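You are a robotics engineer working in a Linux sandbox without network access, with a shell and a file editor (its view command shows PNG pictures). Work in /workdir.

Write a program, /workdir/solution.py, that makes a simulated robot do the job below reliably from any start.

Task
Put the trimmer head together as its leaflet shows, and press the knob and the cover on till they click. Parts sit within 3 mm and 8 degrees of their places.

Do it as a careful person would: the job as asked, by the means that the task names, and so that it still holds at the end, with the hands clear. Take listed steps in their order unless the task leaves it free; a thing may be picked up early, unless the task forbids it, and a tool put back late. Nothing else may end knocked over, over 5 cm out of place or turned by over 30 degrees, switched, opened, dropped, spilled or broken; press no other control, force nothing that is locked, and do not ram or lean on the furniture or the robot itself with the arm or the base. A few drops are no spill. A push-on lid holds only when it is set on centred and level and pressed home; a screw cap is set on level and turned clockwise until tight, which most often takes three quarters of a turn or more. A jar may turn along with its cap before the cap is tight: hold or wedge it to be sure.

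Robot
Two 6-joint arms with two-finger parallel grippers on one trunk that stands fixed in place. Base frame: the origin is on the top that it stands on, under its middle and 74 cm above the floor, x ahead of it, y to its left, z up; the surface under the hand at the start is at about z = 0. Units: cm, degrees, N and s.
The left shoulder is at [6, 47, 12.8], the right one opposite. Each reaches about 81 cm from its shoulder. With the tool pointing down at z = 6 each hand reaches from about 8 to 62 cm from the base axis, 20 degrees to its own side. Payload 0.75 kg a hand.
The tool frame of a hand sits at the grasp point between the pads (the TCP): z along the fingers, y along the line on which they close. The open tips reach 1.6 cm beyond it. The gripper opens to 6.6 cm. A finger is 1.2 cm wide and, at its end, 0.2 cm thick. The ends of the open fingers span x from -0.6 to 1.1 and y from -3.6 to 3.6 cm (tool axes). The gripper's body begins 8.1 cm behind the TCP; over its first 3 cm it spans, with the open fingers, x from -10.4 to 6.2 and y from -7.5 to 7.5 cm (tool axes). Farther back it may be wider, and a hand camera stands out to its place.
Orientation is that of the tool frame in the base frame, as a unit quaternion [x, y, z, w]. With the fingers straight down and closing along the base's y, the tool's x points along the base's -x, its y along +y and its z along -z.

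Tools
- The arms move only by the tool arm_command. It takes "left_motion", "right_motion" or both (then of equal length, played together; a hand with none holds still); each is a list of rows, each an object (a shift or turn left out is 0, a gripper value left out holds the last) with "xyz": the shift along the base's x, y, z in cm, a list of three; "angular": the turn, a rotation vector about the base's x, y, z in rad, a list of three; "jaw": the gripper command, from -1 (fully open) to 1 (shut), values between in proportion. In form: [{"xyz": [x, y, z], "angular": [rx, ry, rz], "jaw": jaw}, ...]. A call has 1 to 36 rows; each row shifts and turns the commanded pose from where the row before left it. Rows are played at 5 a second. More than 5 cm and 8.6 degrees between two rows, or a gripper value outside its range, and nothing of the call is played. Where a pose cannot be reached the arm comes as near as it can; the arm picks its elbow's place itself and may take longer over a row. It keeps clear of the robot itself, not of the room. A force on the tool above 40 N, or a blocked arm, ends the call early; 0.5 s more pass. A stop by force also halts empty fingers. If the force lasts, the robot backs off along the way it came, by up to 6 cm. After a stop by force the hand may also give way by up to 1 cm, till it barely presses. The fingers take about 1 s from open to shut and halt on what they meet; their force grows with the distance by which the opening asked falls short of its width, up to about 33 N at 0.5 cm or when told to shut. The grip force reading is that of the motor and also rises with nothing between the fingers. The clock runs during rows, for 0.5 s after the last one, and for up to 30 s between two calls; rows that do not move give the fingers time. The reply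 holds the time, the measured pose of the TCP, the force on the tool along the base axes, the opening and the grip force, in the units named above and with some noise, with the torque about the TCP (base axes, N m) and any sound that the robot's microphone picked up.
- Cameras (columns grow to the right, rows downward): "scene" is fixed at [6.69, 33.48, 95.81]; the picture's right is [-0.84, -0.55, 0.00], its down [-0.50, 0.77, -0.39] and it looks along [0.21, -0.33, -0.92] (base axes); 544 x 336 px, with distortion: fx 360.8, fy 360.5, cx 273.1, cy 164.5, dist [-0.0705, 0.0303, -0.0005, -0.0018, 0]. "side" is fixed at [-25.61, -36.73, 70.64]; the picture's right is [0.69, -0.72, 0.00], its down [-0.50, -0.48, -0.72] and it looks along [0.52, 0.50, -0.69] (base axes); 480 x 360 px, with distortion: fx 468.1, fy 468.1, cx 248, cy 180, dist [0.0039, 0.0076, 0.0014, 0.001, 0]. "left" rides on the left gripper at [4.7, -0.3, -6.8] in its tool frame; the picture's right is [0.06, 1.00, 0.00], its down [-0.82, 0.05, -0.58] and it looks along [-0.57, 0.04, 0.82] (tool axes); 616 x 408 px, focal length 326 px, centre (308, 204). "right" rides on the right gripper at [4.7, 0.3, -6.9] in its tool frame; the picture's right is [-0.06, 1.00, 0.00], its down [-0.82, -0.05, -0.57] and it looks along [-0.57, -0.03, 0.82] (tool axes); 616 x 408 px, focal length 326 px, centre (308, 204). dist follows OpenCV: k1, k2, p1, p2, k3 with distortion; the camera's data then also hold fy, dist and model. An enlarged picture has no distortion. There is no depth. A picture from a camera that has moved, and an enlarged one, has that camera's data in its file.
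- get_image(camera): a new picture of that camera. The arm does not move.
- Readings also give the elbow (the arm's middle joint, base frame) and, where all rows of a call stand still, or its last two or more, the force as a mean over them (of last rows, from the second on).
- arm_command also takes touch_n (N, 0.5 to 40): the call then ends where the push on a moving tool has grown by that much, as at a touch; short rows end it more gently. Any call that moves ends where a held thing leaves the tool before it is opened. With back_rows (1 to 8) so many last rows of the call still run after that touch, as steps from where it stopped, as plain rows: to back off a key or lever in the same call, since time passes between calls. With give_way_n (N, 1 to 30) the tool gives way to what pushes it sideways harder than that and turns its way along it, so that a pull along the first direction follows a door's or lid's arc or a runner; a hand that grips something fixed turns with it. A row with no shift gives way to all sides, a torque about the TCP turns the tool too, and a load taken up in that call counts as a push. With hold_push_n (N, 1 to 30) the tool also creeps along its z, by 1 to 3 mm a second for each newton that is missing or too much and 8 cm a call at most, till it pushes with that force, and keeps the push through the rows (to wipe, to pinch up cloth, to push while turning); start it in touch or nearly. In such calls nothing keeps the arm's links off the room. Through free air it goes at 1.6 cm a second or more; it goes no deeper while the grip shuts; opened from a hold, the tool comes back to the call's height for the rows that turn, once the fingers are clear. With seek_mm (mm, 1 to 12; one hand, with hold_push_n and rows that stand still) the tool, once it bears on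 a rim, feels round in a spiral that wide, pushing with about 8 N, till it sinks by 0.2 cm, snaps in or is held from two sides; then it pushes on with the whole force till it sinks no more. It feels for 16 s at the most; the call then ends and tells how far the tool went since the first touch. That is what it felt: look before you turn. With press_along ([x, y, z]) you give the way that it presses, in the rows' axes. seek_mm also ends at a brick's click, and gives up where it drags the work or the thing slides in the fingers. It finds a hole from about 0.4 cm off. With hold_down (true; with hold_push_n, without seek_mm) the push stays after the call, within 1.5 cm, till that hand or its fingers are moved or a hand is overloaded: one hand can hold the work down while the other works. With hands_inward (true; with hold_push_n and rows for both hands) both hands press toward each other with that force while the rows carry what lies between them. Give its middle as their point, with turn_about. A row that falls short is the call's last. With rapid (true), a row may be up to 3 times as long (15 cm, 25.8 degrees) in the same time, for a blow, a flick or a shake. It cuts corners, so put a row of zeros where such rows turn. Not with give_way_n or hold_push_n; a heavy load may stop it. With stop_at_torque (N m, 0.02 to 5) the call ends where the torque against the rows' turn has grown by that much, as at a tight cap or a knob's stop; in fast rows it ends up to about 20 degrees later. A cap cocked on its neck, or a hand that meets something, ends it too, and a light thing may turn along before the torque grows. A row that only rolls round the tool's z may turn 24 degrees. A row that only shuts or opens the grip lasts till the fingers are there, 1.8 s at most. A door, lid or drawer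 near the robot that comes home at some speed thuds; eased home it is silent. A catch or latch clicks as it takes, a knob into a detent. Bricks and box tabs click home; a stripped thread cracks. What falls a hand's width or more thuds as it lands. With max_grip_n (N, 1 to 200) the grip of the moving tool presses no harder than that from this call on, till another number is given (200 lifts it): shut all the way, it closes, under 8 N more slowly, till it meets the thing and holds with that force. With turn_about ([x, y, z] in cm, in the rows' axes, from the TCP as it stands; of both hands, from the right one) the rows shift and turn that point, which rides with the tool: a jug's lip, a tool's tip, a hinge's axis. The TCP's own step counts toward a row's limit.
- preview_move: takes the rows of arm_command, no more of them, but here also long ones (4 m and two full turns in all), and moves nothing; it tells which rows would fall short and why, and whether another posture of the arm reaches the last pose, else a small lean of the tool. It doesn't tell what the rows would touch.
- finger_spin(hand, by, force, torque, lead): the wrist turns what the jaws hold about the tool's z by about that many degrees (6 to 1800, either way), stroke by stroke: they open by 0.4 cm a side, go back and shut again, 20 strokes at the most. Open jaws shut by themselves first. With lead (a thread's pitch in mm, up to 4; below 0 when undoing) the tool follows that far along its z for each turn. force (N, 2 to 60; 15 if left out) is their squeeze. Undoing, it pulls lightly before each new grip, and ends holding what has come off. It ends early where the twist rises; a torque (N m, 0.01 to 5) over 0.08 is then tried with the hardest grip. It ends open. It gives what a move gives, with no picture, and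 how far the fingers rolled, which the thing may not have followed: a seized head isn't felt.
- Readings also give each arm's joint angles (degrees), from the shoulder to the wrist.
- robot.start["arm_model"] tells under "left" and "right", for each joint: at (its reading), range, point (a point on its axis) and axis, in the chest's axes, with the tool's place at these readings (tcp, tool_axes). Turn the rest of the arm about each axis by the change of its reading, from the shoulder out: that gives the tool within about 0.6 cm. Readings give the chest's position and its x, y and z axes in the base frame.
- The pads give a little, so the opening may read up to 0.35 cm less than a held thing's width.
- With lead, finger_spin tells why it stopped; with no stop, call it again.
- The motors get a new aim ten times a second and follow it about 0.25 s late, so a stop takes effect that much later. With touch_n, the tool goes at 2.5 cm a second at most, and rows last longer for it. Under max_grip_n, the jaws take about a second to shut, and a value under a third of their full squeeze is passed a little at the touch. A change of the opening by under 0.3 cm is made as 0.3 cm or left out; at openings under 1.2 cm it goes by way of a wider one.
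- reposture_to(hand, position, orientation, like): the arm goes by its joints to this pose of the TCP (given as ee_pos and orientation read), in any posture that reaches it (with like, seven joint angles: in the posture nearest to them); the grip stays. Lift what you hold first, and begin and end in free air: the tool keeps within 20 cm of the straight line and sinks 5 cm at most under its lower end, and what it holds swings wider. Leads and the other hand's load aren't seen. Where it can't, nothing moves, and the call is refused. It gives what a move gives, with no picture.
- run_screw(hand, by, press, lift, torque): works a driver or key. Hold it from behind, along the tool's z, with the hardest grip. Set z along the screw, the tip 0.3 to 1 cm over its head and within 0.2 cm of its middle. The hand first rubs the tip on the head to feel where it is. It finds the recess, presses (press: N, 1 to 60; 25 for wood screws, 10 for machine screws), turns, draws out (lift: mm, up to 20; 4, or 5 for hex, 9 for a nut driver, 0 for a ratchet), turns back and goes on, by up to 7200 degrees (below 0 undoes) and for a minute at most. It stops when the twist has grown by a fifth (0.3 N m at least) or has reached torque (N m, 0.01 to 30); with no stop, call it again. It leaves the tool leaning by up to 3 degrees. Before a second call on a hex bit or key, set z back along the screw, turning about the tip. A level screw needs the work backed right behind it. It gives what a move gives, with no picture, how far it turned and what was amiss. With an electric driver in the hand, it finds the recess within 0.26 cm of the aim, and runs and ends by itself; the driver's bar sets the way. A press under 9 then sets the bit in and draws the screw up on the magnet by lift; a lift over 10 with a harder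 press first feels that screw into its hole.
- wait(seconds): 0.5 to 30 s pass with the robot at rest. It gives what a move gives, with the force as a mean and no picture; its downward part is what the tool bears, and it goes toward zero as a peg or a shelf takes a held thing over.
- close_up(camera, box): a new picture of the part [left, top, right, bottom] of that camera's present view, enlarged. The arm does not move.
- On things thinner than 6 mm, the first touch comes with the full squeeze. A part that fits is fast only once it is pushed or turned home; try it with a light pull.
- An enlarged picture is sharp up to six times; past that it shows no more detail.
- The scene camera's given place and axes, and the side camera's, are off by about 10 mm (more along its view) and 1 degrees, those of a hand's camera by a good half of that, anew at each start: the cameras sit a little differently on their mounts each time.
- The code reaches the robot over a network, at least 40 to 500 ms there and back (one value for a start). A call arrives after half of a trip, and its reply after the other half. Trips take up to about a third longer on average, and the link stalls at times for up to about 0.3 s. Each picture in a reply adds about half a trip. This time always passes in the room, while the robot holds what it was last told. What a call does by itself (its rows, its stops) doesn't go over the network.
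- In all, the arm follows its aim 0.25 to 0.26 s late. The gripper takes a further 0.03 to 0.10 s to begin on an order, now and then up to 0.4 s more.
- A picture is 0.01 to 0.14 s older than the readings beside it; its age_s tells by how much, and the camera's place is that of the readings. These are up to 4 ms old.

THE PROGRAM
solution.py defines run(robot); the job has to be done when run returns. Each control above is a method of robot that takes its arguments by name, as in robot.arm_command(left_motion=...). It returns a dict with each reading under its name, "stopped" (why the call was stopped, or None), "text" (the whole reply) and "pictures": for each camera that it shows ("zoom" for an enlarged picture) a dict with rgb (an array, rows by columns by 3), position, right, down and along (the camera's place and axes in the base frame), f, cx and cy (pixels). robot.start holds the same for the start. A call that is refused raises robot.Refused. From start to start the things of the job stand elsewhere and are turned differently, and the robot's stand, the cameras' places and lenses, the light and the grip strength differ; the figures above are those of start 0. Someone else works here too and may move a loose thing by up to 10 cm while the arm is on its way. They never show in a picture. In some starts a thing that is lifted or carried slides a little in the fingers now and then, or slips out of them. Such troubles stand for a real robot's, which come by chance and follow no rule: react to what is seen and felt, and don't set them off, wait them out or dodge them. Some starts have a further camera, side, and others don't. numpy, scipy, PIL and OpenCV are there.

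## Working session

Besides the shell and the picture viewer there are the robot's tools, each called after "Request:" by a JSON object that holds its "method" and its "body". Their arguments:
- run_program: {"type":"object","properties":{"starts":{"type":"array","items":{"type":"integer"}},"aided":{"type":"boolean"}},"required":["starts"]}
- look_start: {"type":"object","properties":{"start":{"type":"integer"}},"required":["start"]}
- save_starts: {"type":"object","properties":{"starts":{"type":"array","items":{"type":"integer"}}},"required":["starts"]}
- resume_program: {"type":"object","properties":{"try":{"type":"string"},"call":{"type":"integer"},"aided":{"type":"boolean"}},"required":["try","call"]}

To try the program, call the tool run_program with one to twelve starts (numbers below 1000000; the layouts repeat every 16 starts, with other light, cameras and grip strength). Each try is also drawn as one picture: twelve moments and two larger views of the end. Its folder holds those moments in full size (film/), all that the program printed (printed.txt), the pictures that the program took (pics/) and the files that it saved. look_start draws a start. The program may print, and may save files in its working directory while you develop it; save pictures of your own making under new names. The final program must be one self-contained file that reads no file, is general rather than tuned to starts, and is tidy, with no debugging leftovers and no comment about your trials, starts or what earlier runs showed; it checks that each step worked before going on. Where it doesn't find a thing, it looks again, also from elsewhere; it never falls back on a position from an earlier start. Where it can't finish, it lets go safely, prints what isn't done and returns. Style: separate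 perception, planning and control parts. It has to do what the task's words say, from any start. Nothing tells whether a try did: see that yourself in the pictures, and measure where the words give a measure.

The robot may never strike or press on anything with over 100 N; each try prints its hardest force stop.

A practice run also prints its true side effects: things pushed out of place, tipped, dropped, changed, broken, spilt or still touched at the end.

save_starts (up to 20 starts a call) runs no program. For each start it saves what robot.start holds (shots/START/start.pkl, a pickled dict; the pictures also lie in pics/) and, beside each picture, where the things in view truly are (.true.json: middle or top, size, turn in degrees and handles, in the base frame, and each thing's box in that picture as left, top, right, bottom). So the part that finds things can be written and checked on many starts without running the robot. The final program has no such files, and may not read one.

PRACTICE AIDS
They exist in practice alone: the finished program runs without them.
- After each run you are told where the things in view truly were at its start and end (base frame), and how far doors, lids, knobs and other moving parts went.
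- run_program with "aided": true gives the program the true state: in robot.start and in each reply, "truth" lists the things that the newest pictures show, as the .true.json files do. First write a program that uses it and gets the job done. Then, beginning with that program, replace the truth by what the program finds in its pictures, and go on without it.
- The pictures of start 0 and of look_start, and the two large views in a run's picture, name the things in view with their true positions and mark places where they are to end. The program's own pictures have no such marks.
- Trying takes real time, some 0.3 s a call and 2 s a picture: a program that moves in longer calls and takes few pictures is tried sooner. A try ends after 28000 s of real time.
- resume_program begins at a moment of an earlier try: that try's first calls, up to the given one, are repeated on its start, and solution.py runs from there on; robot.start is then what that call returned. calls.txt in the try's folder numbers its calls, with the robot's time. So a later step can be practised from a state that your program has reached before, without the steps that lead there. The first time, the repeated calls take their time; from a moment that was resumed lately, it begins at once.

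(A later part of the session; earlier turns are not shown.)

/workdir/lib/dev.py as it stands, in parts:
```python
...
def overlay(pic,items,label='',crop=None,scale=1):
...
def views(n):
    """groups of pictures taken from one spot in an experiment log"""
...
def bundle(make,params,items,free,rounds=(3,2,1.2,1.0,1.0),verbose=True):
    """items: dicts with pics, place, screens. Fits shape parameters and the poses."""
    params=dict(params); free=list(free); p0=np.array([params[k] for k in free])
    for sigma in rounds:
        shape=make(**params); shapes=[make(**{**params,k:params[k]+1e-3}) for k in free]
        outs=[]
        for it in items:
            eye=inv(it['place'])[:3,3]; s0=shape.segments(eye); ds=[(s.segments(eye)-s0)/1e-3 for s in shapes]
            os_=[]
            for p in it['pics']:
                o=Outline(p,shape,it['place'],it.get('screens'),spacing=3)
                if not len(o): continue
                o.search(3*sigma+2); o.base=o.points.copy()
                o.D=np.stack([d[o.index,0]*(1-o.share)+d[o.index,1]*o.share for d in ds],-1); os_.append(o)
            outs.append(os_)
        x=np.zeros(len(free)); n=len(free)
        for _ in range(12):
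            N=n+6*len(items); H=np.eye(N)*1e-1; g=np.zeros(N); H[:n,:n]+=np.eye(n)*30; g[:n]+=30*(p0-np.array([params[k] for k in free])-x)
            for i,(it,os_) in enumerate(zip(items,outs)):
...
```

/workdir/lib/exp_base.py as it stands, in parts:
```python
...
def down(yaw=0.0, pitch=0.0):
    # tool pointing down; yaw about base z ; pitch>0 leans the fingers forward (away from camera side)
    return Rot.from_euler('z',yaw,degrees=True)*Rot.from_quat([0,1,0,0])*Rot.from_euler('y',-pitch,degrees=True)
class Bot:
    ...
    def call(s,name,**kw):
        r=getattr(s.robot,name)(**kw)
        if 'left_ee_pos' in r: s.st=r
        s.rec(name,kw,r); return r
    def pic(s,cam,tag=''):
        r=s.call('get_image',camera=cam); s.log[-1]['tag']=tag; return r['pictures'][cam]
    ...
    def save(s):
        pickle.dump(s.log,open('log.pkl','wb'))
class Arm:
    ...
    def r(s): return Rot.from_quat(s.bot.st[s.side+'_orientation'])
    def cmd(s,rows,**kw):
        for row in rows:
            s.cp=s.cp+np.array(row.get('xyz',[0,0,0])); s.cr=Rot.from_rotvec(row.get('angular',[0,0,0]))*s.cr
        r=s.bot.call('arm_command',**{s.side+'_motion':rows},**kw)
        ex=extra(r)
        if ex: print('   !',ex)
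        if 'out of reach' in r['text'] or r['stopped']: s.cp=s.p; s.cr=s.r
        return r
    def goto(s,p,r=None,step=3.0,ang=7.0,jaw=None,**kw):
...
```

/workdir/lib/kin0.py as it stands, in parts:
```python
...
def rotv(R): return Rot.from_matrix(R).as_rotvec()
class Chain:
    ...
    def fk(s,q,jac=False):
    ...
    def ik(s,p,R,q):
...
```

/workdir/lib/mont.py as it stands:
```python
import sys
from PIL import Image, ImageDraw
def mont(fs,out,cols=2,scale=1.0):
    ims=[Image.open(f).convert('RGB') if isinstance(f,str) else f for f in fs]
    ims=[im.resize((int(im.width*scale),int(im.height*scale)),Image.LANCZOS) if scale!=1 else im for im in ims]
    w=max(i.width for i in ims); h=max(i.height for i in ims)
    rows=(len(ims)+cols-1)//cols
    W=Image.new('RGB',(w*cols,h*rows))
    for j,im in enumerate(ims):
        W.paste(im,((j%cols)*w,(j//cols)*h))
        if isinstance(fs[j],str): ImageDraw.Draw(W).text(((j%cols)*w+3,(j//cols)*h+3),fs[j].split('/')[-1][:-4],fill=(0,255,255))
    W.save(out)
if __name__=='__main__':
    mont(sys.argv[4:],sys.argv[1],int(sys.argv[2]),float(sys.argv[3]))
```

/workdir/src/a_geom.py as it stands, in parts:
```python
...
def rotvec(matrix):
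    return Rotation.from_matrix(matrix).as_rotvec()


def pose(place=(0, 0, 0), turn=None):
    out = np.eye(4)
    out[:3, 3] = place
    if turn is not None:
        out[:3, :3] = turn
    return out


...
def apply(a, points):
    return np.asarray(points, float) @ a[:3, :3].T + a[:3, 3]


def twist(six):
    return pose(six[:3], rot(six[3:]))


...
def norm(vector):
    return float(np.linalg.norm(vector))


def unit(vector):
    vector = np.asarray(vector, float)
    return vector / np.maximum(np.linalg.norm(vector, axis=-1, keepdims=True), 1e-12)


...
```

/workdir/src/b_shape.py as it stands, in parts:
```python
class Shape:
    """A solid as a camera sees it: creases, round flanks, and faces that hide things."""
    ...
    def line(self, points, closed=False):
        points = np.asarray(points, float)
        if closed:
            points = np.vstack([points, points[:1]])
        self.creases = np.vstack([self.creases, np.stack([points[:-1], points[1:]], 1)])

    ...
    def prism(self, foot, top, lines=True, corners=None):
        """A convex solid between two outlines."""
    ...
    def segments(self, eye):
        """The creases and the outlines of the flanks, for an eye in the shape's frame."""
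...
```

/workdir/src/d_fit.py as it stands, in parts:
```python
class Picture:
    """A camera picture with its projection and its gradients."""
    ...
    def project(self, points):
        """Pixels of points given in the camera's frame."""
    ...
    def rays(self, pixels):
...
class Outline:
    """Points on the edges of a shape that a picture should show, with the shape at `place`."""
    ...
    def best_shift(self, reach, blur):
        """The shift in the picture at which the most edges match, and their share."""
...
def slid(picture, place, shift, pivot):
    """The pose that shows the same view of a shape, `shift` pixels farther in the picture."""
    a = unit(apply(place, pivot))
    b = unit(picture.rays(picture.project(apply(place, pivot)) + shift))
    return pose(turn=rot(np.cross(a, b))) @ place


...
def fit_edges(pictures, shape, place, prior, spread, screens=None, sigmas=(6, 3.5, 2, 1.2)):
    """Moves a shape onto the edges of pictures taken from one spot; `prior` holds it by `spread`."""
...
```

```bash
cd /workdir; d=$(ls -d runs/* | tail -1); cut -c1-200 $d/printed.txt | head -60
```

```text
none
[[-0.56  0.14 -0.56 -0.42  0.11 -0.42  0.21  0.07]
 [-0.48 -0.29 -0.47 -0.03 -0.61  0.19 -0.35 -0.35]
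 [-1.25  0.45 -1.35 -0.89 -1.33  0.45  0.37  0.28]]
 mean [-0.18 -0.30 -0.41 -0.26 -0.09  0.96  0.74 -0.31 -0.31] 
 sd   [ 0.32  0.24  0.81  0.39  0.90  0.36  0.11  0.27  0.18]
k2.5 p1
[[-0.20 -0.29 -0.31 -0.15 -0.22 -0.29 -0.32 -0.36]
 [-0.33 -0.24 -0.37 -0.22 -0.23 -0.38 -0.40 -0.34]
 [-0.47 -0.34 -0.34 -0.33 -0.52 -0.63 -0.64 -0.60]]
 mean [-0.27 -0.31 -0.48 -0.19 -0.20  1.30  0.77 -0.58 -0.26] 
 sd   [ 0.07  0.07  0.13  0.06  0.06  0.29  0.06  0.30  0.13]
k4 p1
[[-0.37 -0.37 -0.35 -0.35 -0.31 -0.18 -0.34 -0.42]
 [-0.32 -0.27 -0.40 -0.34 -0.36 -0.42 -0.46 -0.33]
 [-0.55 -0.48 -0.45 -0.71 -0.50 -0.51 -0.73 -0.67]]
 mean [-0.34 -0.36 -0.57 -0.12 -0.25  1.56  0.72 -0.71 -0.16] 
 sd   [ 0.07  0.06  0.10  0.07  0.11  0.20  0.12  0.22  0.12]
k1.6 p2
[[-0.37 -0.37 -0.20 -0.31 -0.23 -0.21 -0.21 -0.26]
 [-0.44 -0.47 -0.42 -0.47 -0.54 -0.60 -0.56 -0.44]
 [-0.53 -0.47 -0.53 -0.53 -0.55 -0.52 -0.64 -0.54]]
 mean [-0.27 -0.49 -0.54 -0.27 -0.48  1.88  0.75 -0.86 -0.15] 
 sd   [ 0.07  0.06  0.04  0.08  0.04  0.10  0.09  0.21  0.09]
k2 p2 short
[[-0.28 -0.32 -0.14 -0.24 -0.25 -0.19 -0.19 -0.17]
 [-0.57 -0.49 -0.57 -0.52 -0.43 -0.51 -0.48 -0.33]
 [-0.56 -0.49 -0.57 -0.51 -0.44 -0.53 -0.52 -0.38]]
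 mean [-0.22 -0.49 -0.50 -0.31 -0.32  1.53  0.73 -0.48 -0.18] 
 sd   [ 0.06  0.07  0.06  0.07  0.16  0.33  0.10  0.25  0.07]
```

```bash
cd /workdir; cat lib/exp_base.py lib/kin0.py > solution.py; cat >> solution.py <<'EOF'
def run(robot):
    B=Bot(robot); R=B.arm['right']; L=B.arm['left']
    C=Chain(robot.start,'right')
    np.set_printoptions(precision=2,suppress=True,linewidth=190,floatmode='fixed',sign=' ')
    try:
        L.goto([30,40,28],down())
        R.goto([28,-3,9],down(40))
        q0=C.ik(R.cp,R.cr.as_matrix(),np.radians(B.st['right_joint angles'])[C.use]); p0=R.cp.copy(); r0=R.cr
        def play(offs):
            rows=[]; p,M=R.cp,R.cr.as_matrix()
            for o in offs:
                p1,M1=C.fk(q0+np.radians(o)); rows.append({'xyz':(p1-p).tolist(),'angular':rotv(M1@M.T).tolist()}); p,M=p1,M1
            R.cmd(rows)
        def meas():
            c=B.pic('right')
            q=np.radians(B.st['right_joint angles'])[C.use]; qi=C.ik(R.p,R.r.as_matrix(),q)
            return R.p-p0,np.degrees(qi-q0),np.degrees(q-q0)
        def err():
            q=np.radians(B.st['right_joint angles'])[C.use]; qi=C.ik(R.p,R.r.as_matrix(),q)
            return np.r_[R.p-p0,np.degrees(qi-q0),np.degrees(q-q0)]
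        d=np.array([.33,.85,-.28,.2,.22,.15])
        def shake(o=0): play([o+d*k*(1 if (j//2)%2 else -1) for j,k in enumerate(np.linspace(1.8,.5,16))]+[o+0*d])
        shake()
        print('hold')
        for i in range(5):
            R.cmd([{}]*15); print(err())
        for j,st in [(0,.04),(1,.07),(4,.05)]:
            shake(); e=np.eye(6)[j]; E=[]
            for i in range(26):
                play([e*st*i]); E.append(err())
            E=np.array(E); print('joint',j,'step',st); print(E[:,3:9].T-E[0,3:9][:,None]); print(E[:,:3].T-E[0,:3][:,None])
    finally:
        B.save()
EOF
```

```text
(no output)
```

Request:
{"method": "run_program", "body": {"starts": [0], "aided": true}}

```text
start 0: the program ran to its end; ended at 134 s after 89 calls; force stops 0; side effects: none; picture: runs/009_start0/film.png
truly, at the start (base frame, cm): trimmer head housing middle [32.8, -1.7, 1.9], turned -78.0 degrees; line eyelet middle [39.1, 20.3, 0.9], turned 9.0 degrees; line eyelet middle [16.6, 15.1, 0.9], turned -136.0 degrees; drive hub middle [23.3, 3.3, 1.1], turned 161.0 degrees; bump spring middle [29.5, 9.1, 1.3], turned 8.0 degrees; wound spool middle [21.3, 29.7, 2.2], turned -94.0 degrees; bump knob middle [43.9, -10.6, 1.4], turned -23.0 degrees; spool cover middle [15.0, -13.4, 1.3], turned -38.0 degrees; trimmer head leaflet middle [61.4, -5.8, 13.3], turned -98.0 degrees
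truly, at the end (base frame, cm): trimmer head housing middle [38.6, -1.5, 1.9], turned -81.0 degrees; line eyelet middle [39.1, 20.3, 0.9], turned 9.0 degrees; line eyelet middle [16.6, 15.1, 0.9], turned -136.0 degrees; drive hub middle [23.3, 3.3, 1.1], turned 161.0 degrees; bump spring middle [29.5, 9.1, 1.3], turned 8.0 degrees; wound spool middle [21.3, 29.7, 2.2], turned -94.0 degrees; bump knob middle [43.9, -10.6, 1.4], turned -23.0 degrees; spool cover middle [15.0, -13.4, 1.3], turned -38.0 degrees; trimmer head leaflet middle [61.4, -5.8, 13.3], turned -98.0 degrees
8 -0.09 -0.15 -0.15 -0.20 -0.16 -0.14 -0.27 -0.30 -0.33 -0.32 -0.27 -0.30 -0.26 -0.30 -0.29]
 [ 0.00 -0.00  0.01  0.01  0.01  0.01 -0.00  0.09  0.09  0.01  0.01  0.01  0.02  0.18  0.18  0.09  0.09 -0.11 -0.11 -0.10 -0.10 -0.10 -0.01 -0.09 -0.01  0.07]
 [ 0.00  0.04 -0.06 -0.06 -0.19 -0.19  0.08 -0.00  0.01 -0.08 -0.28 -0.29 -0.44 -0.33 -0.28 -0.30 -0.32  0.24  0.25  0.08  0.06 -0.13 -0.23 -0.36 -0.14 -0.20]
 [ 0.00  0.01 -0.02 -0.02 -0.02 -0.02 -0.00 -0.06 -0.05 -0.01 -0.01 -0.02 -0.02  0.07  0.10  0.12  0.10  0.05  0.05  0.01  0.01  0.01 -0.05  0.00  0.18  0.09]]
[[ 0.00  0.00  0.05  0.05  0.08  0.08  0.01  0.02  0.02  0.05  0.06  0.07  0.10  0.05  0.03  0.05  0.06  0.01  0.01  0.07  0.07  0.09  0.11  0.12  0.03  0.06]
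 [ 0.00  0.01  0.07  0.07  0.13  0.13  0.01  0.03  0.04  0.08  0.12  0.12  0.19  0.17  0.19  0.16  0.14 -0.02 -0.01  0.04  0.04  0.08  0.12  0.14  0.12  0.11]
 [ 0.00  0.02  0.04  0.04  0.05  0.05  0.04  0.04  0.04  0.02  0.01  0.00 -0.01 -0.06 -0.04 -0.11 -0.26 -0.51 -0.51 -0.53 -0.54 -0.55 -0.58 -0.60 -0.64 -0.76]]
joint 4 step 0.05
[[ 0.00  0.01  0.01 -0.03 -0.04 -0.04 -0.03 -0.04 -0.03 -0.02 -0.04 -0.03 -0.04 -0.02 -0.02  0.00  0.03 -0.03 -0.02 -0.01 -0.01 -0.01 -0.01 -0.01 -0.01 -0.01]
 [ 0.00  0.01  0.01 -0.05 -0.04 -0.04 -0.07 -0.08 -0.11 -0.13 -0.07 -0.09 -0.11 -0.12 -0.17 -0.09 -0.14 -0.15 -0.17 -0.16 -0.26 -0.26 -0.26 -0.26 -0.28 -0.29]
 [ 0.00 -0.04 -0.04  0.04  0.03  0.03  0.07  0.10  0.15  0.38  0.26  0.27  0.30  0.30  0.40  0.29  0.37  0.35  0.35  0.31  0.46  0.46  0.45  0.45  0.58  0.62]
 [ 0.00 -0.00 -0.00  0.09  0.09  0.09  0.09  0.09  0.09 -0.09 -0.18 -0.18 -0.18 -0.18 -0.17  0.06 -0.02  0.14 -0.20 -0.20 -0.20 -0.20 -0.20 -0.20 -0.20 -0.20]
 [ 0.00  0.03  0.03 -0.07 -0.07 -0.07 -0.08 -0.10 -0.12 -0.17  0.13  0.14  0.13  0.14 -0.08  0.37  0.42  0.45  0.78  0.81  0.60  0.60  0.62  0.62  0.50  0.48]
 [ 0.00  0.01  0.01  0.06  0.05  0.05  0.05  0.05  0.05 -0.00  0.00  0.01  0.01  0.02  0.02  0.10  0.15  0.04  0.14  0.15  0.15  0.15  0.15  0.15  0.15  0.14]]
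[[ 0.00  0.00  0.00  0.00  0.01  0.01  0.00  0.00 -0.01 -0.01  0.01  0.00  0.00 -0.01  0.00 -0.14 -0.16 -0.16 -0.12 -0.12 -0.12 -0.12 -0.12 -0.12 -0.13 -0.13]
 [ 0.00  0.01  0.01  0.01  0.01  0.01  0.00 -0.01 -0.02 -0.12 -0.19 -0.19 -0.20 -0.20 -0.17 -0.22 -0.27 -0.27 -0.42 -0.41 -0.40 -0.40 -0.40 -0.40 -0.42 -0.43]
 [ 0.00  0.01  0.01  0.02  0.02  0.02  0.02  0.02  0.02 -0.08 -0.07 -0.06 -0.06 -0.05 -0.06 -0.07 -0.06 -0.05 -0.03 -0.02 -0.01 -0.01  0.00  0.00 -0.05 -0.06]]
```

```bash
cd /workdir; d=$(ls -d runs/* | tail -1); cut -c1-200 $d/printed.txt | head -20
```

```text
hold
[-0.23 -0.31 -0.24 -0.21 -0.24  0.88  0.73 -0.05 -0.26 -0.13 -0.27  0.89  0.68 -0.05 -0.18]
[-0.21 -0.29 -0.23 -0.22 -0.19  0.77  0.73  0.00 -0.27 -0.23 -0.27  0.89  0.68 -0.05 -0.18]
[-0.20 -0.27 -0.22 -0.19 -0.21  0.79  0.65 -0.07 -0.22 -0.23 -0.27  0.89  0.68 -0.05 -0.28]
[-0.18 -0.26 -0.21 -0.21 -0.18  0.71  0.65 -0.03 -0.24 -0.23 -0.27  0.79  0.68 -0.05 -0.28]
[-0.17 -0.26 -0.20 -0.22 -0.17  0.69  0.65 -0.01 -0.25 -0.23 -0.27  0.79  0.68 -0.15 -0.28]
joint 0 step 0.04
[[ 0.00 -0.00 -0.01 -0.04 -0.07 -0.03 -0.03 -0.03  0.00  0.02  0.02  0.04  0.05  0.03  0.04  0.13  0.23  0.23  0.18  0.21  0.32  0.33  0.48  0.50  0.49  0.50]
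 [ 0.00 -0.01  0.02 -0.04 -0.08 -0.10 -0.09 -0.10 -0.10 -0.09 -0.08 -0.07 -0.09 -0.14 -0.13 -0.09 -0.13 -0.12 -0.11 -0.09 -0.14 -0.14 -0.09 -0.09 -0.07 -0.07]
 [ 0.00 -0.01 -0.07  0.02  0.01  0.03 -0.02 -0.03 -0.04 -0.06 -0.10 -0.12 -0.11 -0.04 -0.07 -0.20 -0.14 -0.18 -0.21 -0.25 -0.23 -0.26 -0.27 -0.30 -0.33 -0.36]
 [ 0.00 -0.00 -0.00  0.09  0.08 -0.00 -0.00 -0.00 -0.00 -0.00 -0.00 -0.00 -0.00  0.08  0.08 -0.00 -0.00 -0.00  0.17  0.17  0.09  0.09  0.09  0.09  0.17  0.17]
 [ 0.00  0.02  0.05 -0.05 -0.01  0.07  0.11  0.13  0.15  0.15  0.18  0.19  0.20  0.10  0.13  0.29  0.27  0.29  0.32  0.35  0.30  0.32  0.29  0.31  0.24  0.27]
 [ 0.00  0.00 -0.00 -0.06 -0.09 -0.03 -0.02 -0.02 -0.11 -0.09 -0.08 -0.07 -0.06 -0.10 -0.08 -0.08 -0.13 -0.13 -0.22 -0.19 -0.17 -0.15 -0.00  0.01 -0.17 -0.15]]
[[ 0.00  0.00  0.01  0.01  0.03  0.01  0.01  0.01 -0.01 -0.02 -0.02 -0.03 -0.04 -0.05 -0.06 -0.10 -0.18 -0.18 -0.19 -0.21 -0.26 -0.27 -0.38 -0.39 -0.39 -0.40]
 [ 0.00  0.00  0.01  0.01 -0.01 -0.04 -0.03 -0.03 -0.02 -0.01  0.00  0.01  0.01  0.02  0.03  0.05  0.07  0.08  0.09  0.11  0.15  0.16  0.23  0.24  0.28  0.29]
 [ 0.00  0.01  0.02  0.03  0.06  0.07  0.09  0.10  0.11  0.11  0.12  0.12  0.13  0.14  0.15  0.18  0.18  0.19  0.20  0.21  0.24  0.25  0.22  0.23  0.23  0.24]]
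joint 1 step 0.07
[[ 0.00  0.01 -0.02 -0.02 -0.02 -0.02 -0.01 -0.04 -0.03 -0.01 -0.00 -0.01 -0.01 -0.03 -0.00 -0.00 -0.02  0.02  0.03 -0.01 -0.01 -0.01 -0.05 -0.01  0.04 -0.03]
 [ 0.00  0.01  0.04  0.04  0.05  0.05  0.01 -0.00  0.01  0.07  0.04  0.05  0.10  0.16  0.17  0.22  0.39  0.76  0.78  0.82  0.82  0.80  0.85  0.85  0.93  1.06]
 [ 0.00 -0.05 -0.14 -0.14 -0.19 -0.19 -0.09 -0.07 -0.10 -0.15 -0.08 -0.09 -0.15 -0.15 -0.20 -0.16 -0.14 -0.27 -0.30 -0.33 -0.32 -0.27 -0.30 -0.26 -0.30 -0.29]
```

```bash
cd /workdir; cat > tmp/f1.py <<'EOF'
exec(open('/workdir/lib/dev.py').read())
V=[v for v in views(6) if v['tag'].startswith('F')]
ims=[]
for i in (0,1,2,3):
    v=V[i]; print(v['st']['right_gripper_width'])
    a=(255*(v['pics'][0].rgb/255.)**0.55).astype(np.uint8)
    im=Image.fromarray(a[100:]).resize((924,462),Image.BICUBIC); d=ImageDraw.Draw(im)
    for x in range(0,616,50): d.line([(x*1.5,0),(x*1.5,6)],fill=(255,0,0)); d.text((x*1.5,8),str(x),fill=(255,0,0))
    for y in range(150,408,50): d.line([(0,(y-100)*1.5),(6,(y-100)*1.5)],fill=(255,0,0)); d.text((8,(y-100)*1.5),str(y),fill=(255,0,0))
    ims.append(im)
mont(ims,'tmp/m.png',2,1)
EOF
python3 tmp/f1.py
```

```text
6.6
5.0
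3.3
1.6
```

View /workdir/tmp/m.png

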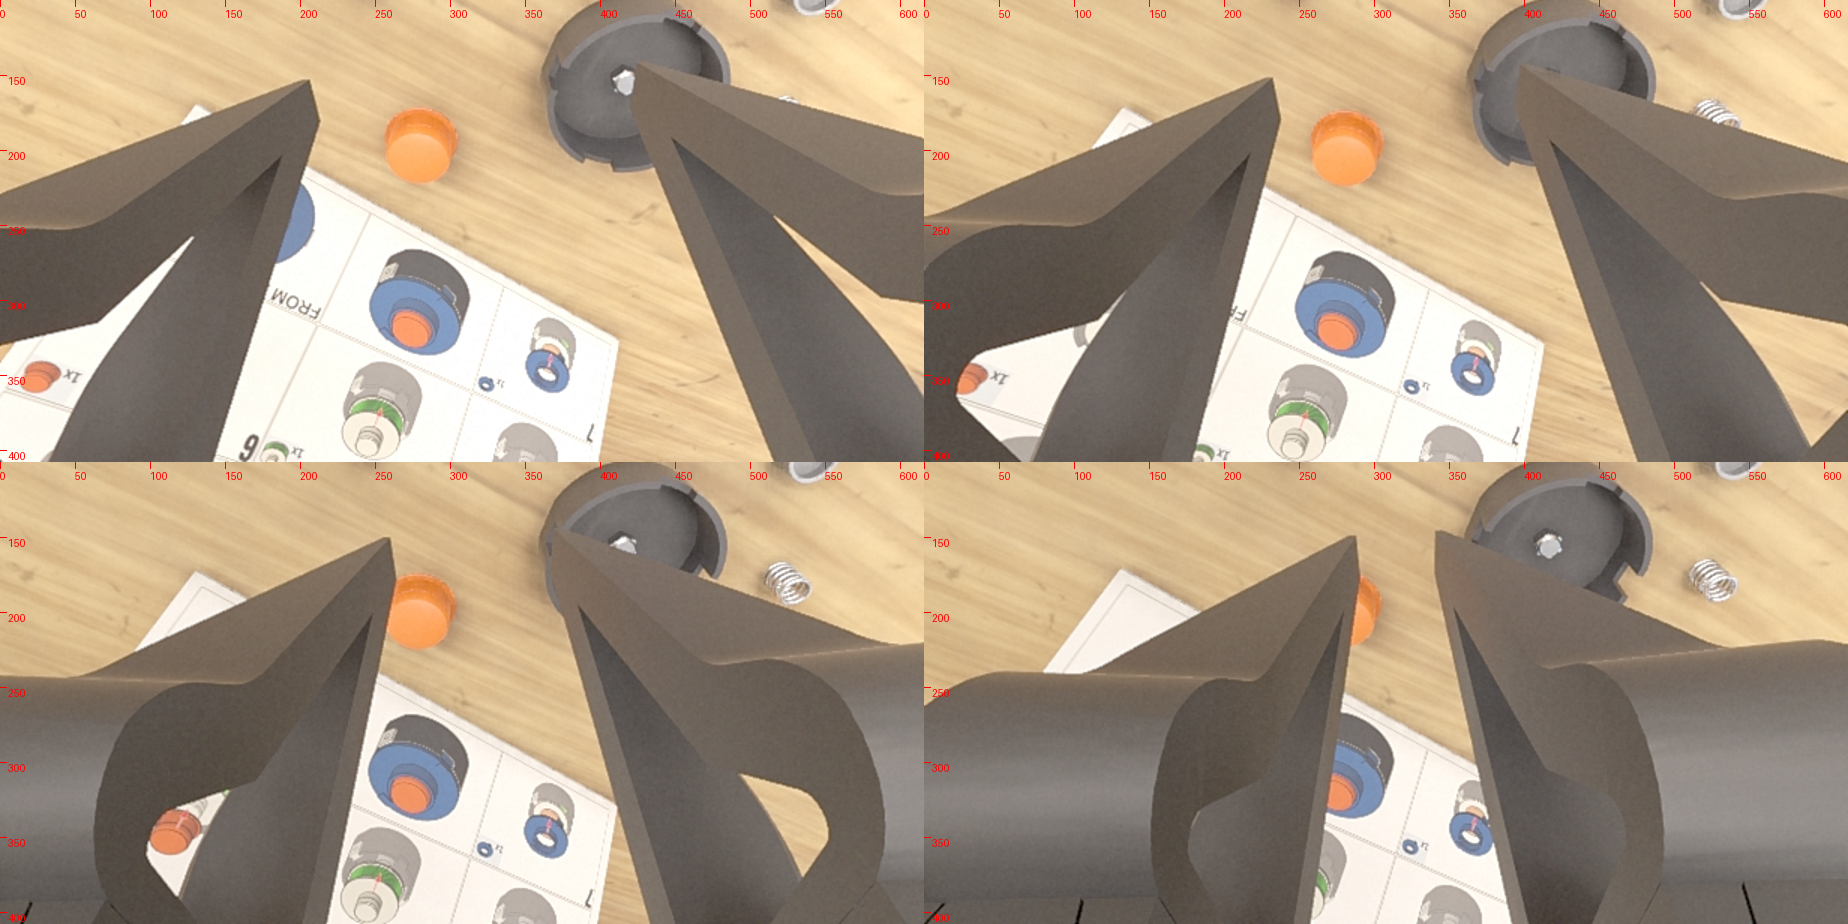

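```bash
cd /workdir; python3 - <<'EOF'
s=open('lib/dev.py').read()
s=s.replace("""        shape=make(**params); shapes=[make(**{**params,k:params[k]+1e-3}) for k in free]
        outs=[]
        for it in items:
            eye=inv(it['place'])[:3,3]; s0=shape.segments(eye); ds=[(s.segments(eye)-s0)/1e-3 for s in shapes]
            os_=[]
            for p in it['pics']:
""","""        cache={}
        def get(kw):
            key=str(kw)
            if key not in cache: cache[key]=(make(**params,**kw),[make(**{**params,k:params[k]+1e-3},**kw) for k in free])
            return cache[key]
        outs=[]
        for it in items:
            os_=[]
            for p in it['pics']:
                shape,shapes=get(getattr(p,'kw',{}))
                eye=inv(it['place'])[:3,3]; s0=shape.segments(eye); ds=[(s.segments(eye)-s0)/1e-3 for s in shapes]
""")
open('lib/dev.py','w').write(s)
EOF
cat >> lib/shapes0.py <<'EOF'
def finger_shape(w=6.6,y0=0.0,ky=0.03,zt=1.6,xa=0.75,ka=0.3,xb=-0.35,kb=0.3,t0=0.15,kt=0.35,xh=0.2,zh=0.0,kha=0.3,khb=0.3,L=4.0):
    s=Shape()
    for sy in(1,-1):
        def sec(d,ka_=None):
            y=w/2+y0+ky*d; t=t0+kt*d
            return np.array([(xa+ka*d,y,zt-d),(xb-kb*d,y,zt-d),(xb-kb*d,y+t,zt-d),(xa+ka*d,y+t,zt-d)])*(1,sy,1)
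        a,b,c=sec(0),sec(L),sec(6.0)
        s.prism(a,b,lines=False); s.line(a,closed=True)
        s.line([a[0],b[0]]); s.line([a[3],b[3]]); s.line([a[1],c[1]])
        P=lambda x,z:(x,sy*(w/2+y0+ky*(zt-z)-0.002),z)
        s.line([P(xh+kha*2.2,zh-2.2),P(xh,zh),P(xh-khb*4,zh-4)])
    return s
FP=dict(y0=0.0,ky=0.03,zt=1.6,xa=0.75,ka=0.3,xb=-0.35,kb=0.3,t0=0.15,kt=0.35,xh=0.2,zh=0.0,kha=0.3,khb=0.3)
def tool_of(st,side): return pose(st[side+'_ee_pos'],Rotation.from_quat(st[side+'_orientation']).as_matrix())
EOF
cat > tmp/f2.py <<'EOF'
exec(open('/workdir/lib/dev.py').read()); exec(open('/workdir/lib/shapes0.py').read())
V=[v for v in views(6) if v['tag'].startswith('F')]
p=V[0]['pics'][0]; M=inv(tool_of(V[0]['st'],'right'))@p.told; print(M)
ws=[6.6,4.95,3.3,1.65]
def tri(name,L,sy=-1):
    A=[];b=[]
    for w,uv in zip(ws,L):
        d=unit(M[:3,:3]@p.rays(np.array(uv,float))); o=M[:3,3]-[0,sy*w/2,0]; P=np.eye(3)-np.outer(d,d); A.append(P); b.append(P@o)
    print(name,np.linalg.lstsq(np.vstack(A),np.concatenate(b),rcond=None)[0])
tri('A',[(206,153),(232,151.5),(259.5,150),(287,148.5)]); tri('A',[(424,141),(397,143),(369,144),(341,145.5)],1)
tri('B',[(213,180),(237,179),(264,177),(290,175)]);tri('B',[(420,169),(394,171),(368,172),(341,173)],1)
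tri('hole',[(187,203),(217,202),(248,200.5),(279,198.5)]); tri('hole',[(448,192),(417,193),(386,195),(354,196)],1)
tri('knee',[(66,314),(117,312),(171,311),(223,310)]);tri('knee',[(586,298),(531,299.5),(472,301),(415,303)],1)
tri('bottom',[(144,408),(180,408),(217,408),(255,408)])
tri('edge',[(65,248),(112,246),(170,244),(225,243)])
EOF
python3 tmp/f2.py
```

```text
[[-0.06  -0.817 -0.573  4.768]
 [ 0.998 -0.05  -0.034  0.287]
 [-0.001 -0.574  0.819 -6.933]
 [ 0.     0.     0.     1.   ]]
A [0.532 0.237 2.053]
A [0.505 0.227 2.092]
B [-0.376  0.248  1.987]
B [-0.435  0.227  2.066]
hole [-0.031  0.067  0.207]
hole [-0.14   0.423  0.297]
knee [ 0.682 -0.42  -3.781]
knee [ 0.688  0.821 -3.832]
bottom [-2.841 -0.495 -3.66 ]
edge [ 1.608 -0.314 -3.296]
```

```bash
cd /workdir; cat >> lib/shapes0.py <<'EOF'
def sym_finger(w=6.6,hw=0.47,k=0.4,kh=0.25,khb=0.25,y0=0,ky=0.03,t0=0.1,kt=0.3,zh=-0.2):
    return finger_shape(w=w,y0=y0,ky=ky,zt=1.6,xa=hw,ka=k,xb=-hw,kb=k,t0=t0,kt=kt,xh=0,zh=zh,kha=kh,khb=khb)
SF=dict(hw=0.47,k=0.3,kh=0.2,khb=0.2,y0=0,ky=0.03,t0=0.1,kt=0.3,zh=-0.2)
EOF
cat > tmp/f3.py <<'EOF'
exec(open('/workdir/lib/dev.py').read()); exec(open('/workdir/lib/shapes0.py').read())
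from scipy.optimize import least_squares
V=[v for v in views(6) if v['tag'].startswith('F')]
p=V[0]['pics'][0]; M=inv(tool_of(V[0]['st'],'right'))@p.told
ws=[6.6,4.95,3.3,1.65]
pics=[v['pics'][0] for v in V[:4]]
for q,w in zip(pics,ws): q.kw=dict(w=w)
pl=inv(M)@pose((0.05,0.23,0.45))@pose(turn=rot([0,0.0,0]))
# hand-picked line points give a first guess
def res(x):
    P=pl@twist(x[:6]); hw,k,ky,kt,t0=x[6:]; r=[]
    def dist(a,b,uv):
        a,b=p.project(apply(P,[a,b])); n=unit((b-a)[::-1]*(1,-1)); return (np.array(uv)-a)@n
    for w,A,B,bot,ed,out,sy in [(6.6,(206,153),(213,180),(144,408),(65,248),(0,229),-1),(6.6,(424,141),(420,169),(516,408),(583,228),(616,191),1),(3.3,(259.5,150),(264,177),(217,408),(170,244),(50,244),-1),(3.3,(369,144),(368,172),(440,408),(472,233),(585,222),1)]:
        f=lambda x,d,t=0:(x,sy*(w/2+ky*d+t),1.6-d)
        r+=list(p.project(apply(P,f(hw,0)))-A)+list(p.project(apply(P,f(-hw,0)))-B)
        r+=[dist(f(-hw,0),f(-hw-4*k,4),bot),dist(f(hw,0),f(hw+4*k,4),ed),dist(f(hw,0,t0),f(hw+4*k,4,t0+4*kt),out)]
    return np.r_[r,x[3:6]*30,(t0-.1)*20]
o=least_squares(res,[0]*6+[.47,.3,.03,.3,.1]); print(o.x,o.cost)
pl=pl@twist(o.x[:6]); SF.update(zip(['hw','k','ky','kt','t0'],o.x[6:]))
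it=dict(pics=pics,place=pl)
P=bundle(sym_finger,SF,[it],list(SF),rounds=(4,3,2,1.2,1,1))
print(inv(it['place']), rotvec(inv(it['place'])[:3,:3]@M[:3,:3].T)/DEG)
ims=[]
for q in pics:
    im=overlay(q,[(sym_finger(**P,**q.kw),it['place'],None)],crop=(0,120,616,408)); ims.append(im)
mont(ims,'tmp/m.png',2,1)
EOF
python3 tmp/f3.py
```

```text
[-0.2    0.005  0.075  0.     0.106  0.009  0.509  0.298  0.122  0.367  0.115] 19.438538364526263
hw=0.501(5)  k=0.278(2)  kh=0.289(4)  khb=0.275(3)  y0=-0.027(4)  ky=0.099(1)  t0=0.161(13)  kt=0.358(5)  zh=-0.163(21)
shares [0.82]
[[-0.055 -0.771 -0.635  5.369]
 [ 0.998 -0.043 -0.034  0.077]
 [-0.001 -0.636  0.772 -6.948]
 [ 0.     0.     0.     1.   ]] [ 0.233 -4.415 -0.291]
```

View /workdir/tmp/m.png

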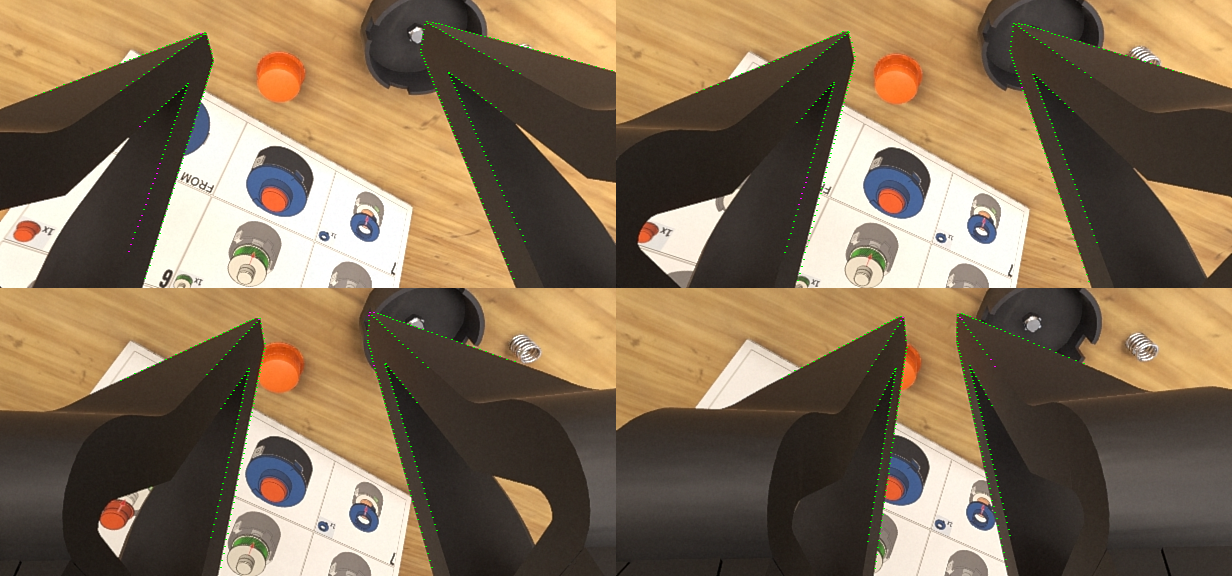

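```bash
cd /workdir; cat >> lib/shapes0.py <<'EOF'
SF.update(hw=0.501,k=0.278,kh=0.285,khb=0.277,y0=-0.027,ky=0.099,t0=0.161,kt=0.358,zh=-0.163)
EOF
cat > tmp/f4.py <<'EOF'
exec(open('/workdir/lib/dev.py').read()); exec(open('/workdir/lib/shapes0.py').read())
S=sym_finger(**SF); out=[]; ims=[]
G=pose((0.25,0,1.6),rot([0,4.4*DEG,0]))@pose((0,0,-1.6))
for i in range(16):
    s=pickle.load(open(f'shots/{i}/start.pkl','rb'))
    for side in('left','right'):
        p=Picture(s['pictures'][side]); M=inv(tool_of(s,side))@p.told
        best=None
        for dz in(-.8,-.4,0,.4,.8):
          for dx in (-.8,-.4,0,.4,.8):
           for dy in (-.6,0,.6):
            pl=inv(M)@pose((dx,dy,dz))@G
            o=Outline(p,S,pl,spacing=10); sh,sc=o.best_shift(12,3)
            if best is None or sc>best[0]: best=(sc,slid(p,pl,sh,[0,0,0]))
        pl=best[1]
        f=fit_edges([p],S,pl,pl,[1,1,1,.03,.03,.03],sigmas=(5,3,2,1.2))
        C=G@inv(f.place); e=np.r_[C[:3,3]-M[:3,3],rotvec(C[:3,:3]@M[:3,:3].T)/DEG]
        print(i,side,round(best[0],2),round(f.share,2),e); out.append(e)
out=np.array(out); print(out[::2].mean(0),out[1::2].mean(0),out.std(0))
EOF
python3 tmp/f4.py
```

```text
0 left 0.79 0.84 [-0.703  0.189  0.472  0.247 -0.184  0.043]
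0 right 0.75 0.83 [ 0.206 -0.15  -0.386  0.256 -0.057 -0.299]
1 left 0.78 0.84 [ 0.017  0.111 -0.511  0.079  0.107 -0.298]
1 right 0.69 0.8 [0.481 0.372 0.314 0.392 0.006 0.336]
2 left 0.73 0.8 [-0.154  0.483 -0.396  0.031 -0.419  0.338]
2 right 0.69 0.83 [-0.535 -0.461  1.013  0.439  0.363 -0.164]
3 left 0.78 0.84 [ 0.047 -0.266 -0.495 -0.413 -0.075 -0.494]
3 right 0.71 0.8 [ 0.466  0.755  0.105 -0.36  -0.005  0.516]
4 left 0.64 0.6 [-0.8    0.568  0.133  0.239 -0.191  0.733]
4 right 0.76 0.84 [-0.219  0.213 -0.291 -0.166 -0.332  0.191]
5 left 0.71 0.82 [-0.137 -0.479  0.177  1.017 -0.544 -0.536]
5 right 0.72 0.81 [-0.672 -0.209  0.42  -0.255 -0.102  0.183]
6 left 0.81 0.83 [ 0.167 -0.014 -0.601 -0.287 -0.666 -0.131]
6 right 0.71 0.78 [ 0.364  0.527  0.804 -0.906 -0.065  0.192]
7 left 0.73 0.78 [-0.574 -0.184 -0.217 -0.061 -0.413 -0.368]
7 right 0.79 0.83 [-0.772 -0.253 -0.546  0.297  0.156  0.222]
8 left 0.62 0.6 [ 0.31   0.406 -0.972 -1.525 -0.016 -2.007]
8 right 0.71 0.84 [-0.239  0.293 -0.016  0.915 -0.684 -0.172]
9 left 0.78 0.81 [ 0.61  -0.208 -0.613 -0.526 -0.424  0.491]
9 right 0.78 0.84 [ 0.194 -0.067 -0.871  0.779  0.303  0.037]
10 left 0.75 0.79 [ 0.336  0.043 -0.786 -0.284 -0.61   0.104]
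10 right 0.66 0.83 [-1.07   0.442 -0.104  0.076 -0.752  0.539]
11 left 0.77 0.82 [ 0.357 -0.501 -0.126  0.298  0.48  -0.25 ]
11 right 0.72 0.79 [-0.807 -0.396  0.683  0.004  0.006 -0.283]
12 left 0.74 0.83 [-0.158 -0.112 -0.207  0.315  0.484 -0.488]
12 right 0.8 0.85 [-0.388  0.097 -0.45   0.14   0.231 -0.001]
13 left 0.75 0.84 [ 0.703 -0.192 -0.339 -0.453 -0.371 -0.036]
13 right 0.77 0.84 [ 0.203  0.185  0.37  -0.37   0.481  0.047]
14 left 0.73 0.83 [-0.373  0.057  1.113  0.198 -0.033  0.168]
14 right 0.78 0.83 [ 0.662 -0.25   0.096  0.103  0.22  -0.069]
15 left 0.77 0.82 [ 0.022 -0.025  0.333 -0.223 -0.214  0.62 ]
15 right 0.7 0.81 [-0.07   0.295  0.375  0.263  0.092 -0.034]
[-0.021 -0.008 -0.19  -0.084 -0.193 -0.132] [-0.137  0.087  0.095  0.101 -0.009  0.077] [0.475 0.326 0.529 0.494 0.345 0.483]
```

```bash
cd /workdir; cat lib/exp_base.py lib/kin0.py > solution.py; cat >> solution.py <<'EOF'
def run(robot):
    B=Bot(robot); R=B.arm['right']; L=B.arm['left']
    rng=np.random.default_rng(1)
    def truth(name):
        r=B.call('get_image',camera='scene')
        return [t for t in r['truth'] if t['name']==name]
    try:
        for side,sg in(('right',-1),('left',1)):
            A=B.arm[side]; O=B.arm['left' if sg<0 else 'right']; C=Chain(robot.start,side)
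            O.goto(O.cp*[1,1,0]+[0,0,25]); O.goto([30,-sg*45,25],down())
            A.goto(A.cp*[1,1,0]+[0,0,25]); A.goto([30,sg*45,25],down())
            for jaw in (0,-1):
                A.cmd([{'jaw':jaw}]*5); B.pic(side,'F')
            for name,tag,n in(('trimmer head housing','H',22),('spool cover','C',8),('wound spool','S',8)):
                t=truth(name)
                if not t: continue
                h=np.array(t[0]['centre']); k=0; tries=0; first=True
                while k<n and tries<3000:
                    tries+=1
                    yaw=-sg*45+rng.uniform(-130,130); d=rng.uniform(6,14)
                    r=Rot.from_rotvec(np.r_[rng.normal(size=2)*(0.25 if k%2 else 0.03),0])*down(yaw)
                    p=h-r.apply([-0.25*d+rng.normal()*1.0,rng.normal()*1.0,d])
                    q=np.radians([50,15,75,0,90,0]); q[5]=np.radians(45+sg*yaw)
                    q=C.ik(p,r.as_matrix(),q); qd=np.degrees(q)
                    if np.linalg.norm(C.fk(q)[0]-p)>0.01 or qd[0]>74 or qd[2]<30 or qd[2]>150 or abs(qd[5])>165 or abs(qd[3])>60 or qd[4]>120 or qd[4]<25 or p[2]<7.5 or p[0]>42: continue
                    if first:
                        A.goto(A.cp*[1,1,0]+[0,0,20]); first=False
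                    A.goto((A.cp+p)/2+[0,0,2],down(-sg*45)); A.goto(p,r); k+=1
                    A.cmd([{}]*2)
                    B.pic(side,tag)
            A.goto(A.cp*[1,1,0]+[0,0,22])
    finally:
        B.save()
EOF
```

```text
(no output)
```

Request:
{"method": "run_program", "body": {"starts": [0,8,14], "aided": true}}

```text
start 0: the program ran to its end; ended at 570 s after 268 calls; force stops 0; side effects: none; picture: runs/010_start0/film.png
truly, at the start (base frame, cm): trimmer head housing middle [32.8, -1.7, 1.9], turned -78.0 degrees; line eyelet middle [39.1, 20.3, 0.9], turned 9.0 degrees; line eyelet middle [16.6, 15.1, 0.9], turned -136.0 degrees; drive hub middle [23.3, 3.3, 1.1], turned 161.0 degrees; bump spring middle [29.5, 9.1, 1.3], turned 8.0 degrees; wound spool middle [21.3, 29.7, 2.2], turned -94.0 degrees; bump knob middle [43.9, -10.6, 1.4], turned -23.0 degrees; spool cover middle [15.0, -13.4, 1.3], turned -38.0 degrees; trimmer head leaflet middle [61.4, -5.8, 13.3], turned -98.0 degrees
truly, at the end (base frame, cm): trimmer head housing middle [32.8, -1.7, 1.9], turned -78.0 degrees; line eyelet middle [39.1, 20.3, 0.9], turned 9.0 degrees; line eyelet middle [16.6, 15.1, 0.9], turned -136.0 degrees; drive hub middle [23.3, 3.3, 1.1], turned 161.0 degrees; bump spring middle [29.5, 9.1, 1.3], turned 8.0 degrees; wound spool middle [21.3, 29.7, 2.2], turned -94.0 degrees; bump knob middle [43.9, -10.6, 1.4], turned -23.0 degrees; spool cover middle [15.0, -13.4, 1.3], turned -38.0 degrees
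   ! ['left hand out of reach, approached as far as the arm can: row 2 (row 2: the arm is stretched; short by 0.2 cm and 3.0 degrees)']
   ! ['left hand out of reach, approached as far as the arm can: row 18 (row 18: joint 6 at its end (1 is at the shoulder); short by 0.1 cm and 7.0 degrees)']
   ! ['left hand out of reach, approached as far as the arm can: row 1 (row 1: joint 6 at its end (1 is at the shoulder); short by 0.2 cm and 7.0 degrees)']
   ! ['left hand out of reach, approached as far as the arm can: row 10 (row 10: the arm is stretched; short by 0.2 cm and 3.0 degrees)']
   ! ['left hand out of reach, approached as far as the arm can: row 3 (row 3: the arm is stretched; short by 0.3 cm and 3.0 degrees)']

start 8: the program ran to its end; ended at 465 s after 268 calls; force stops 0; side effects: none; picture: runs/010_start8/film.png
truly, at the start (base frame, cm): trimmer head housing middle [32.0, 1.1, 1.9], turned 97.0 degrees; line eyelet middle [33.3, 29.2, 0.9], turned -65.0 degrees; line eyelet middle [24.3, 12.2, 0.9], turned -119.0 degrees; drive hub middle [21.5, -1.9, 1.1], turned -45.0 degrees; bump spring middle [21.5, 4.9, 1.3], turned -169.0 degrees; wound spool middle [42.1, 17.5, 2.2], turned 107.0 degrees; bump knob middle [27.1, -15.0, 1.4], turned -81.0 degrees; spool cover middle [39.9, -14.0, 1.3], turned 111.0 degrees; trimmer head leaflet middle [61.6, -4.5, 13.3], turned -85.0 degrees
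truly, at the end (base frame, cm): trimmer head housing middle [32.0, 1.1, 1.9], turned 97.0 degrees; line eyelet middle [33.3, 29.2, 0.9], turned -65.0 degrees; line eyelet middle [24.3, 12.2, 0.9], turned -119.0 degrees; drive hub middle [21.5, -1.9, 1.1], turned -45.0 degrees; bump spring middle [21.5, 4.9, 1.3], turned -169.0 degrees; wound spool middle [42.1, 17.5, 2.2], turned 107.0 degrees; bump knob middle [27.1, -15.0, 1.4], turned -81.0 degrees; spool cover middle [39.9, -14.0, 1.3], turned 111.0 degrees; trimmer head leaflet middle [61.6, -4.5, 13.3], turned -85.0 degrees
   ! ['left hand out of reach, approached as far as the arm can: row 3 (row 3: the arm is stretched; short by 1.4 cm and 0.0 degrees)']
   ! ['left hand out of reach, approached as far as the arm can: row 2 (row 2: joint 5 at its end (1 is at the shoulder); short by 0.9 cm and 0.0 degrees)']

start 14: the program ran to its end; ended at 456 s after 268 calls; force stops 0; side effects: none; picture: runs/010_start14/film.png
truly, at the start (base frame, cm): trimmer head housing middle [32.8, -1.2, 1.9], turned 166.0 degrees; line eyelet middle [17.3, -8.9, 0.9], turned 27.0 degrees; line eyelet middle [40.7, 38.5, 0.9], turned -2.0 degrees; drive hub middle [17.9, 7.7, 1.1], turned -75.0 degrees; bump spring middle [30.8, 36.2, 1.3], turned -19.0 degrees; wound spool middle [37.1, 26.2, 2.2], turned 147.0 degrees; bump knob middle [29.4, 11.1, 1.4], turned 12.0 degrees; spool cover middle [26.9, -25.0, 1.5], turned -10.0 degrees
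truly, at the end (base frame, cm): trimmer head housing middle [32.8, -1.2, 1.9], turned 166.0 degrees; line eyelet middle [17.3, -8.9, 0.9], turned 27.0 degrees; line eyelet middle [40.7, 38.5, 0.9], turned -2.0 degrees; drive hub middle [17.9, 7.7, 1.1], turned -75.0 degrees; bump spring middle [30.8, 36.2, 1.3], turned -19.0 degrees; wound spool middle [37.1, 26.2, 2.2], turned 147.0 degrees; bump knob middle [29.4, 11.1, 1.4], turned 12.0 degrees; spool cover middle [26.9, -25.0, 1.5], turned -10.0 degrees; trimmer head leaflet middle [60.0, 6.0, 13.3], turned -79.0 degrees
   ! ['left hand out of reach, approached as far as the arm can: row 3 (row 3: the arm is stretched; short by 2.0 cm and 0.0 degrees)']
```

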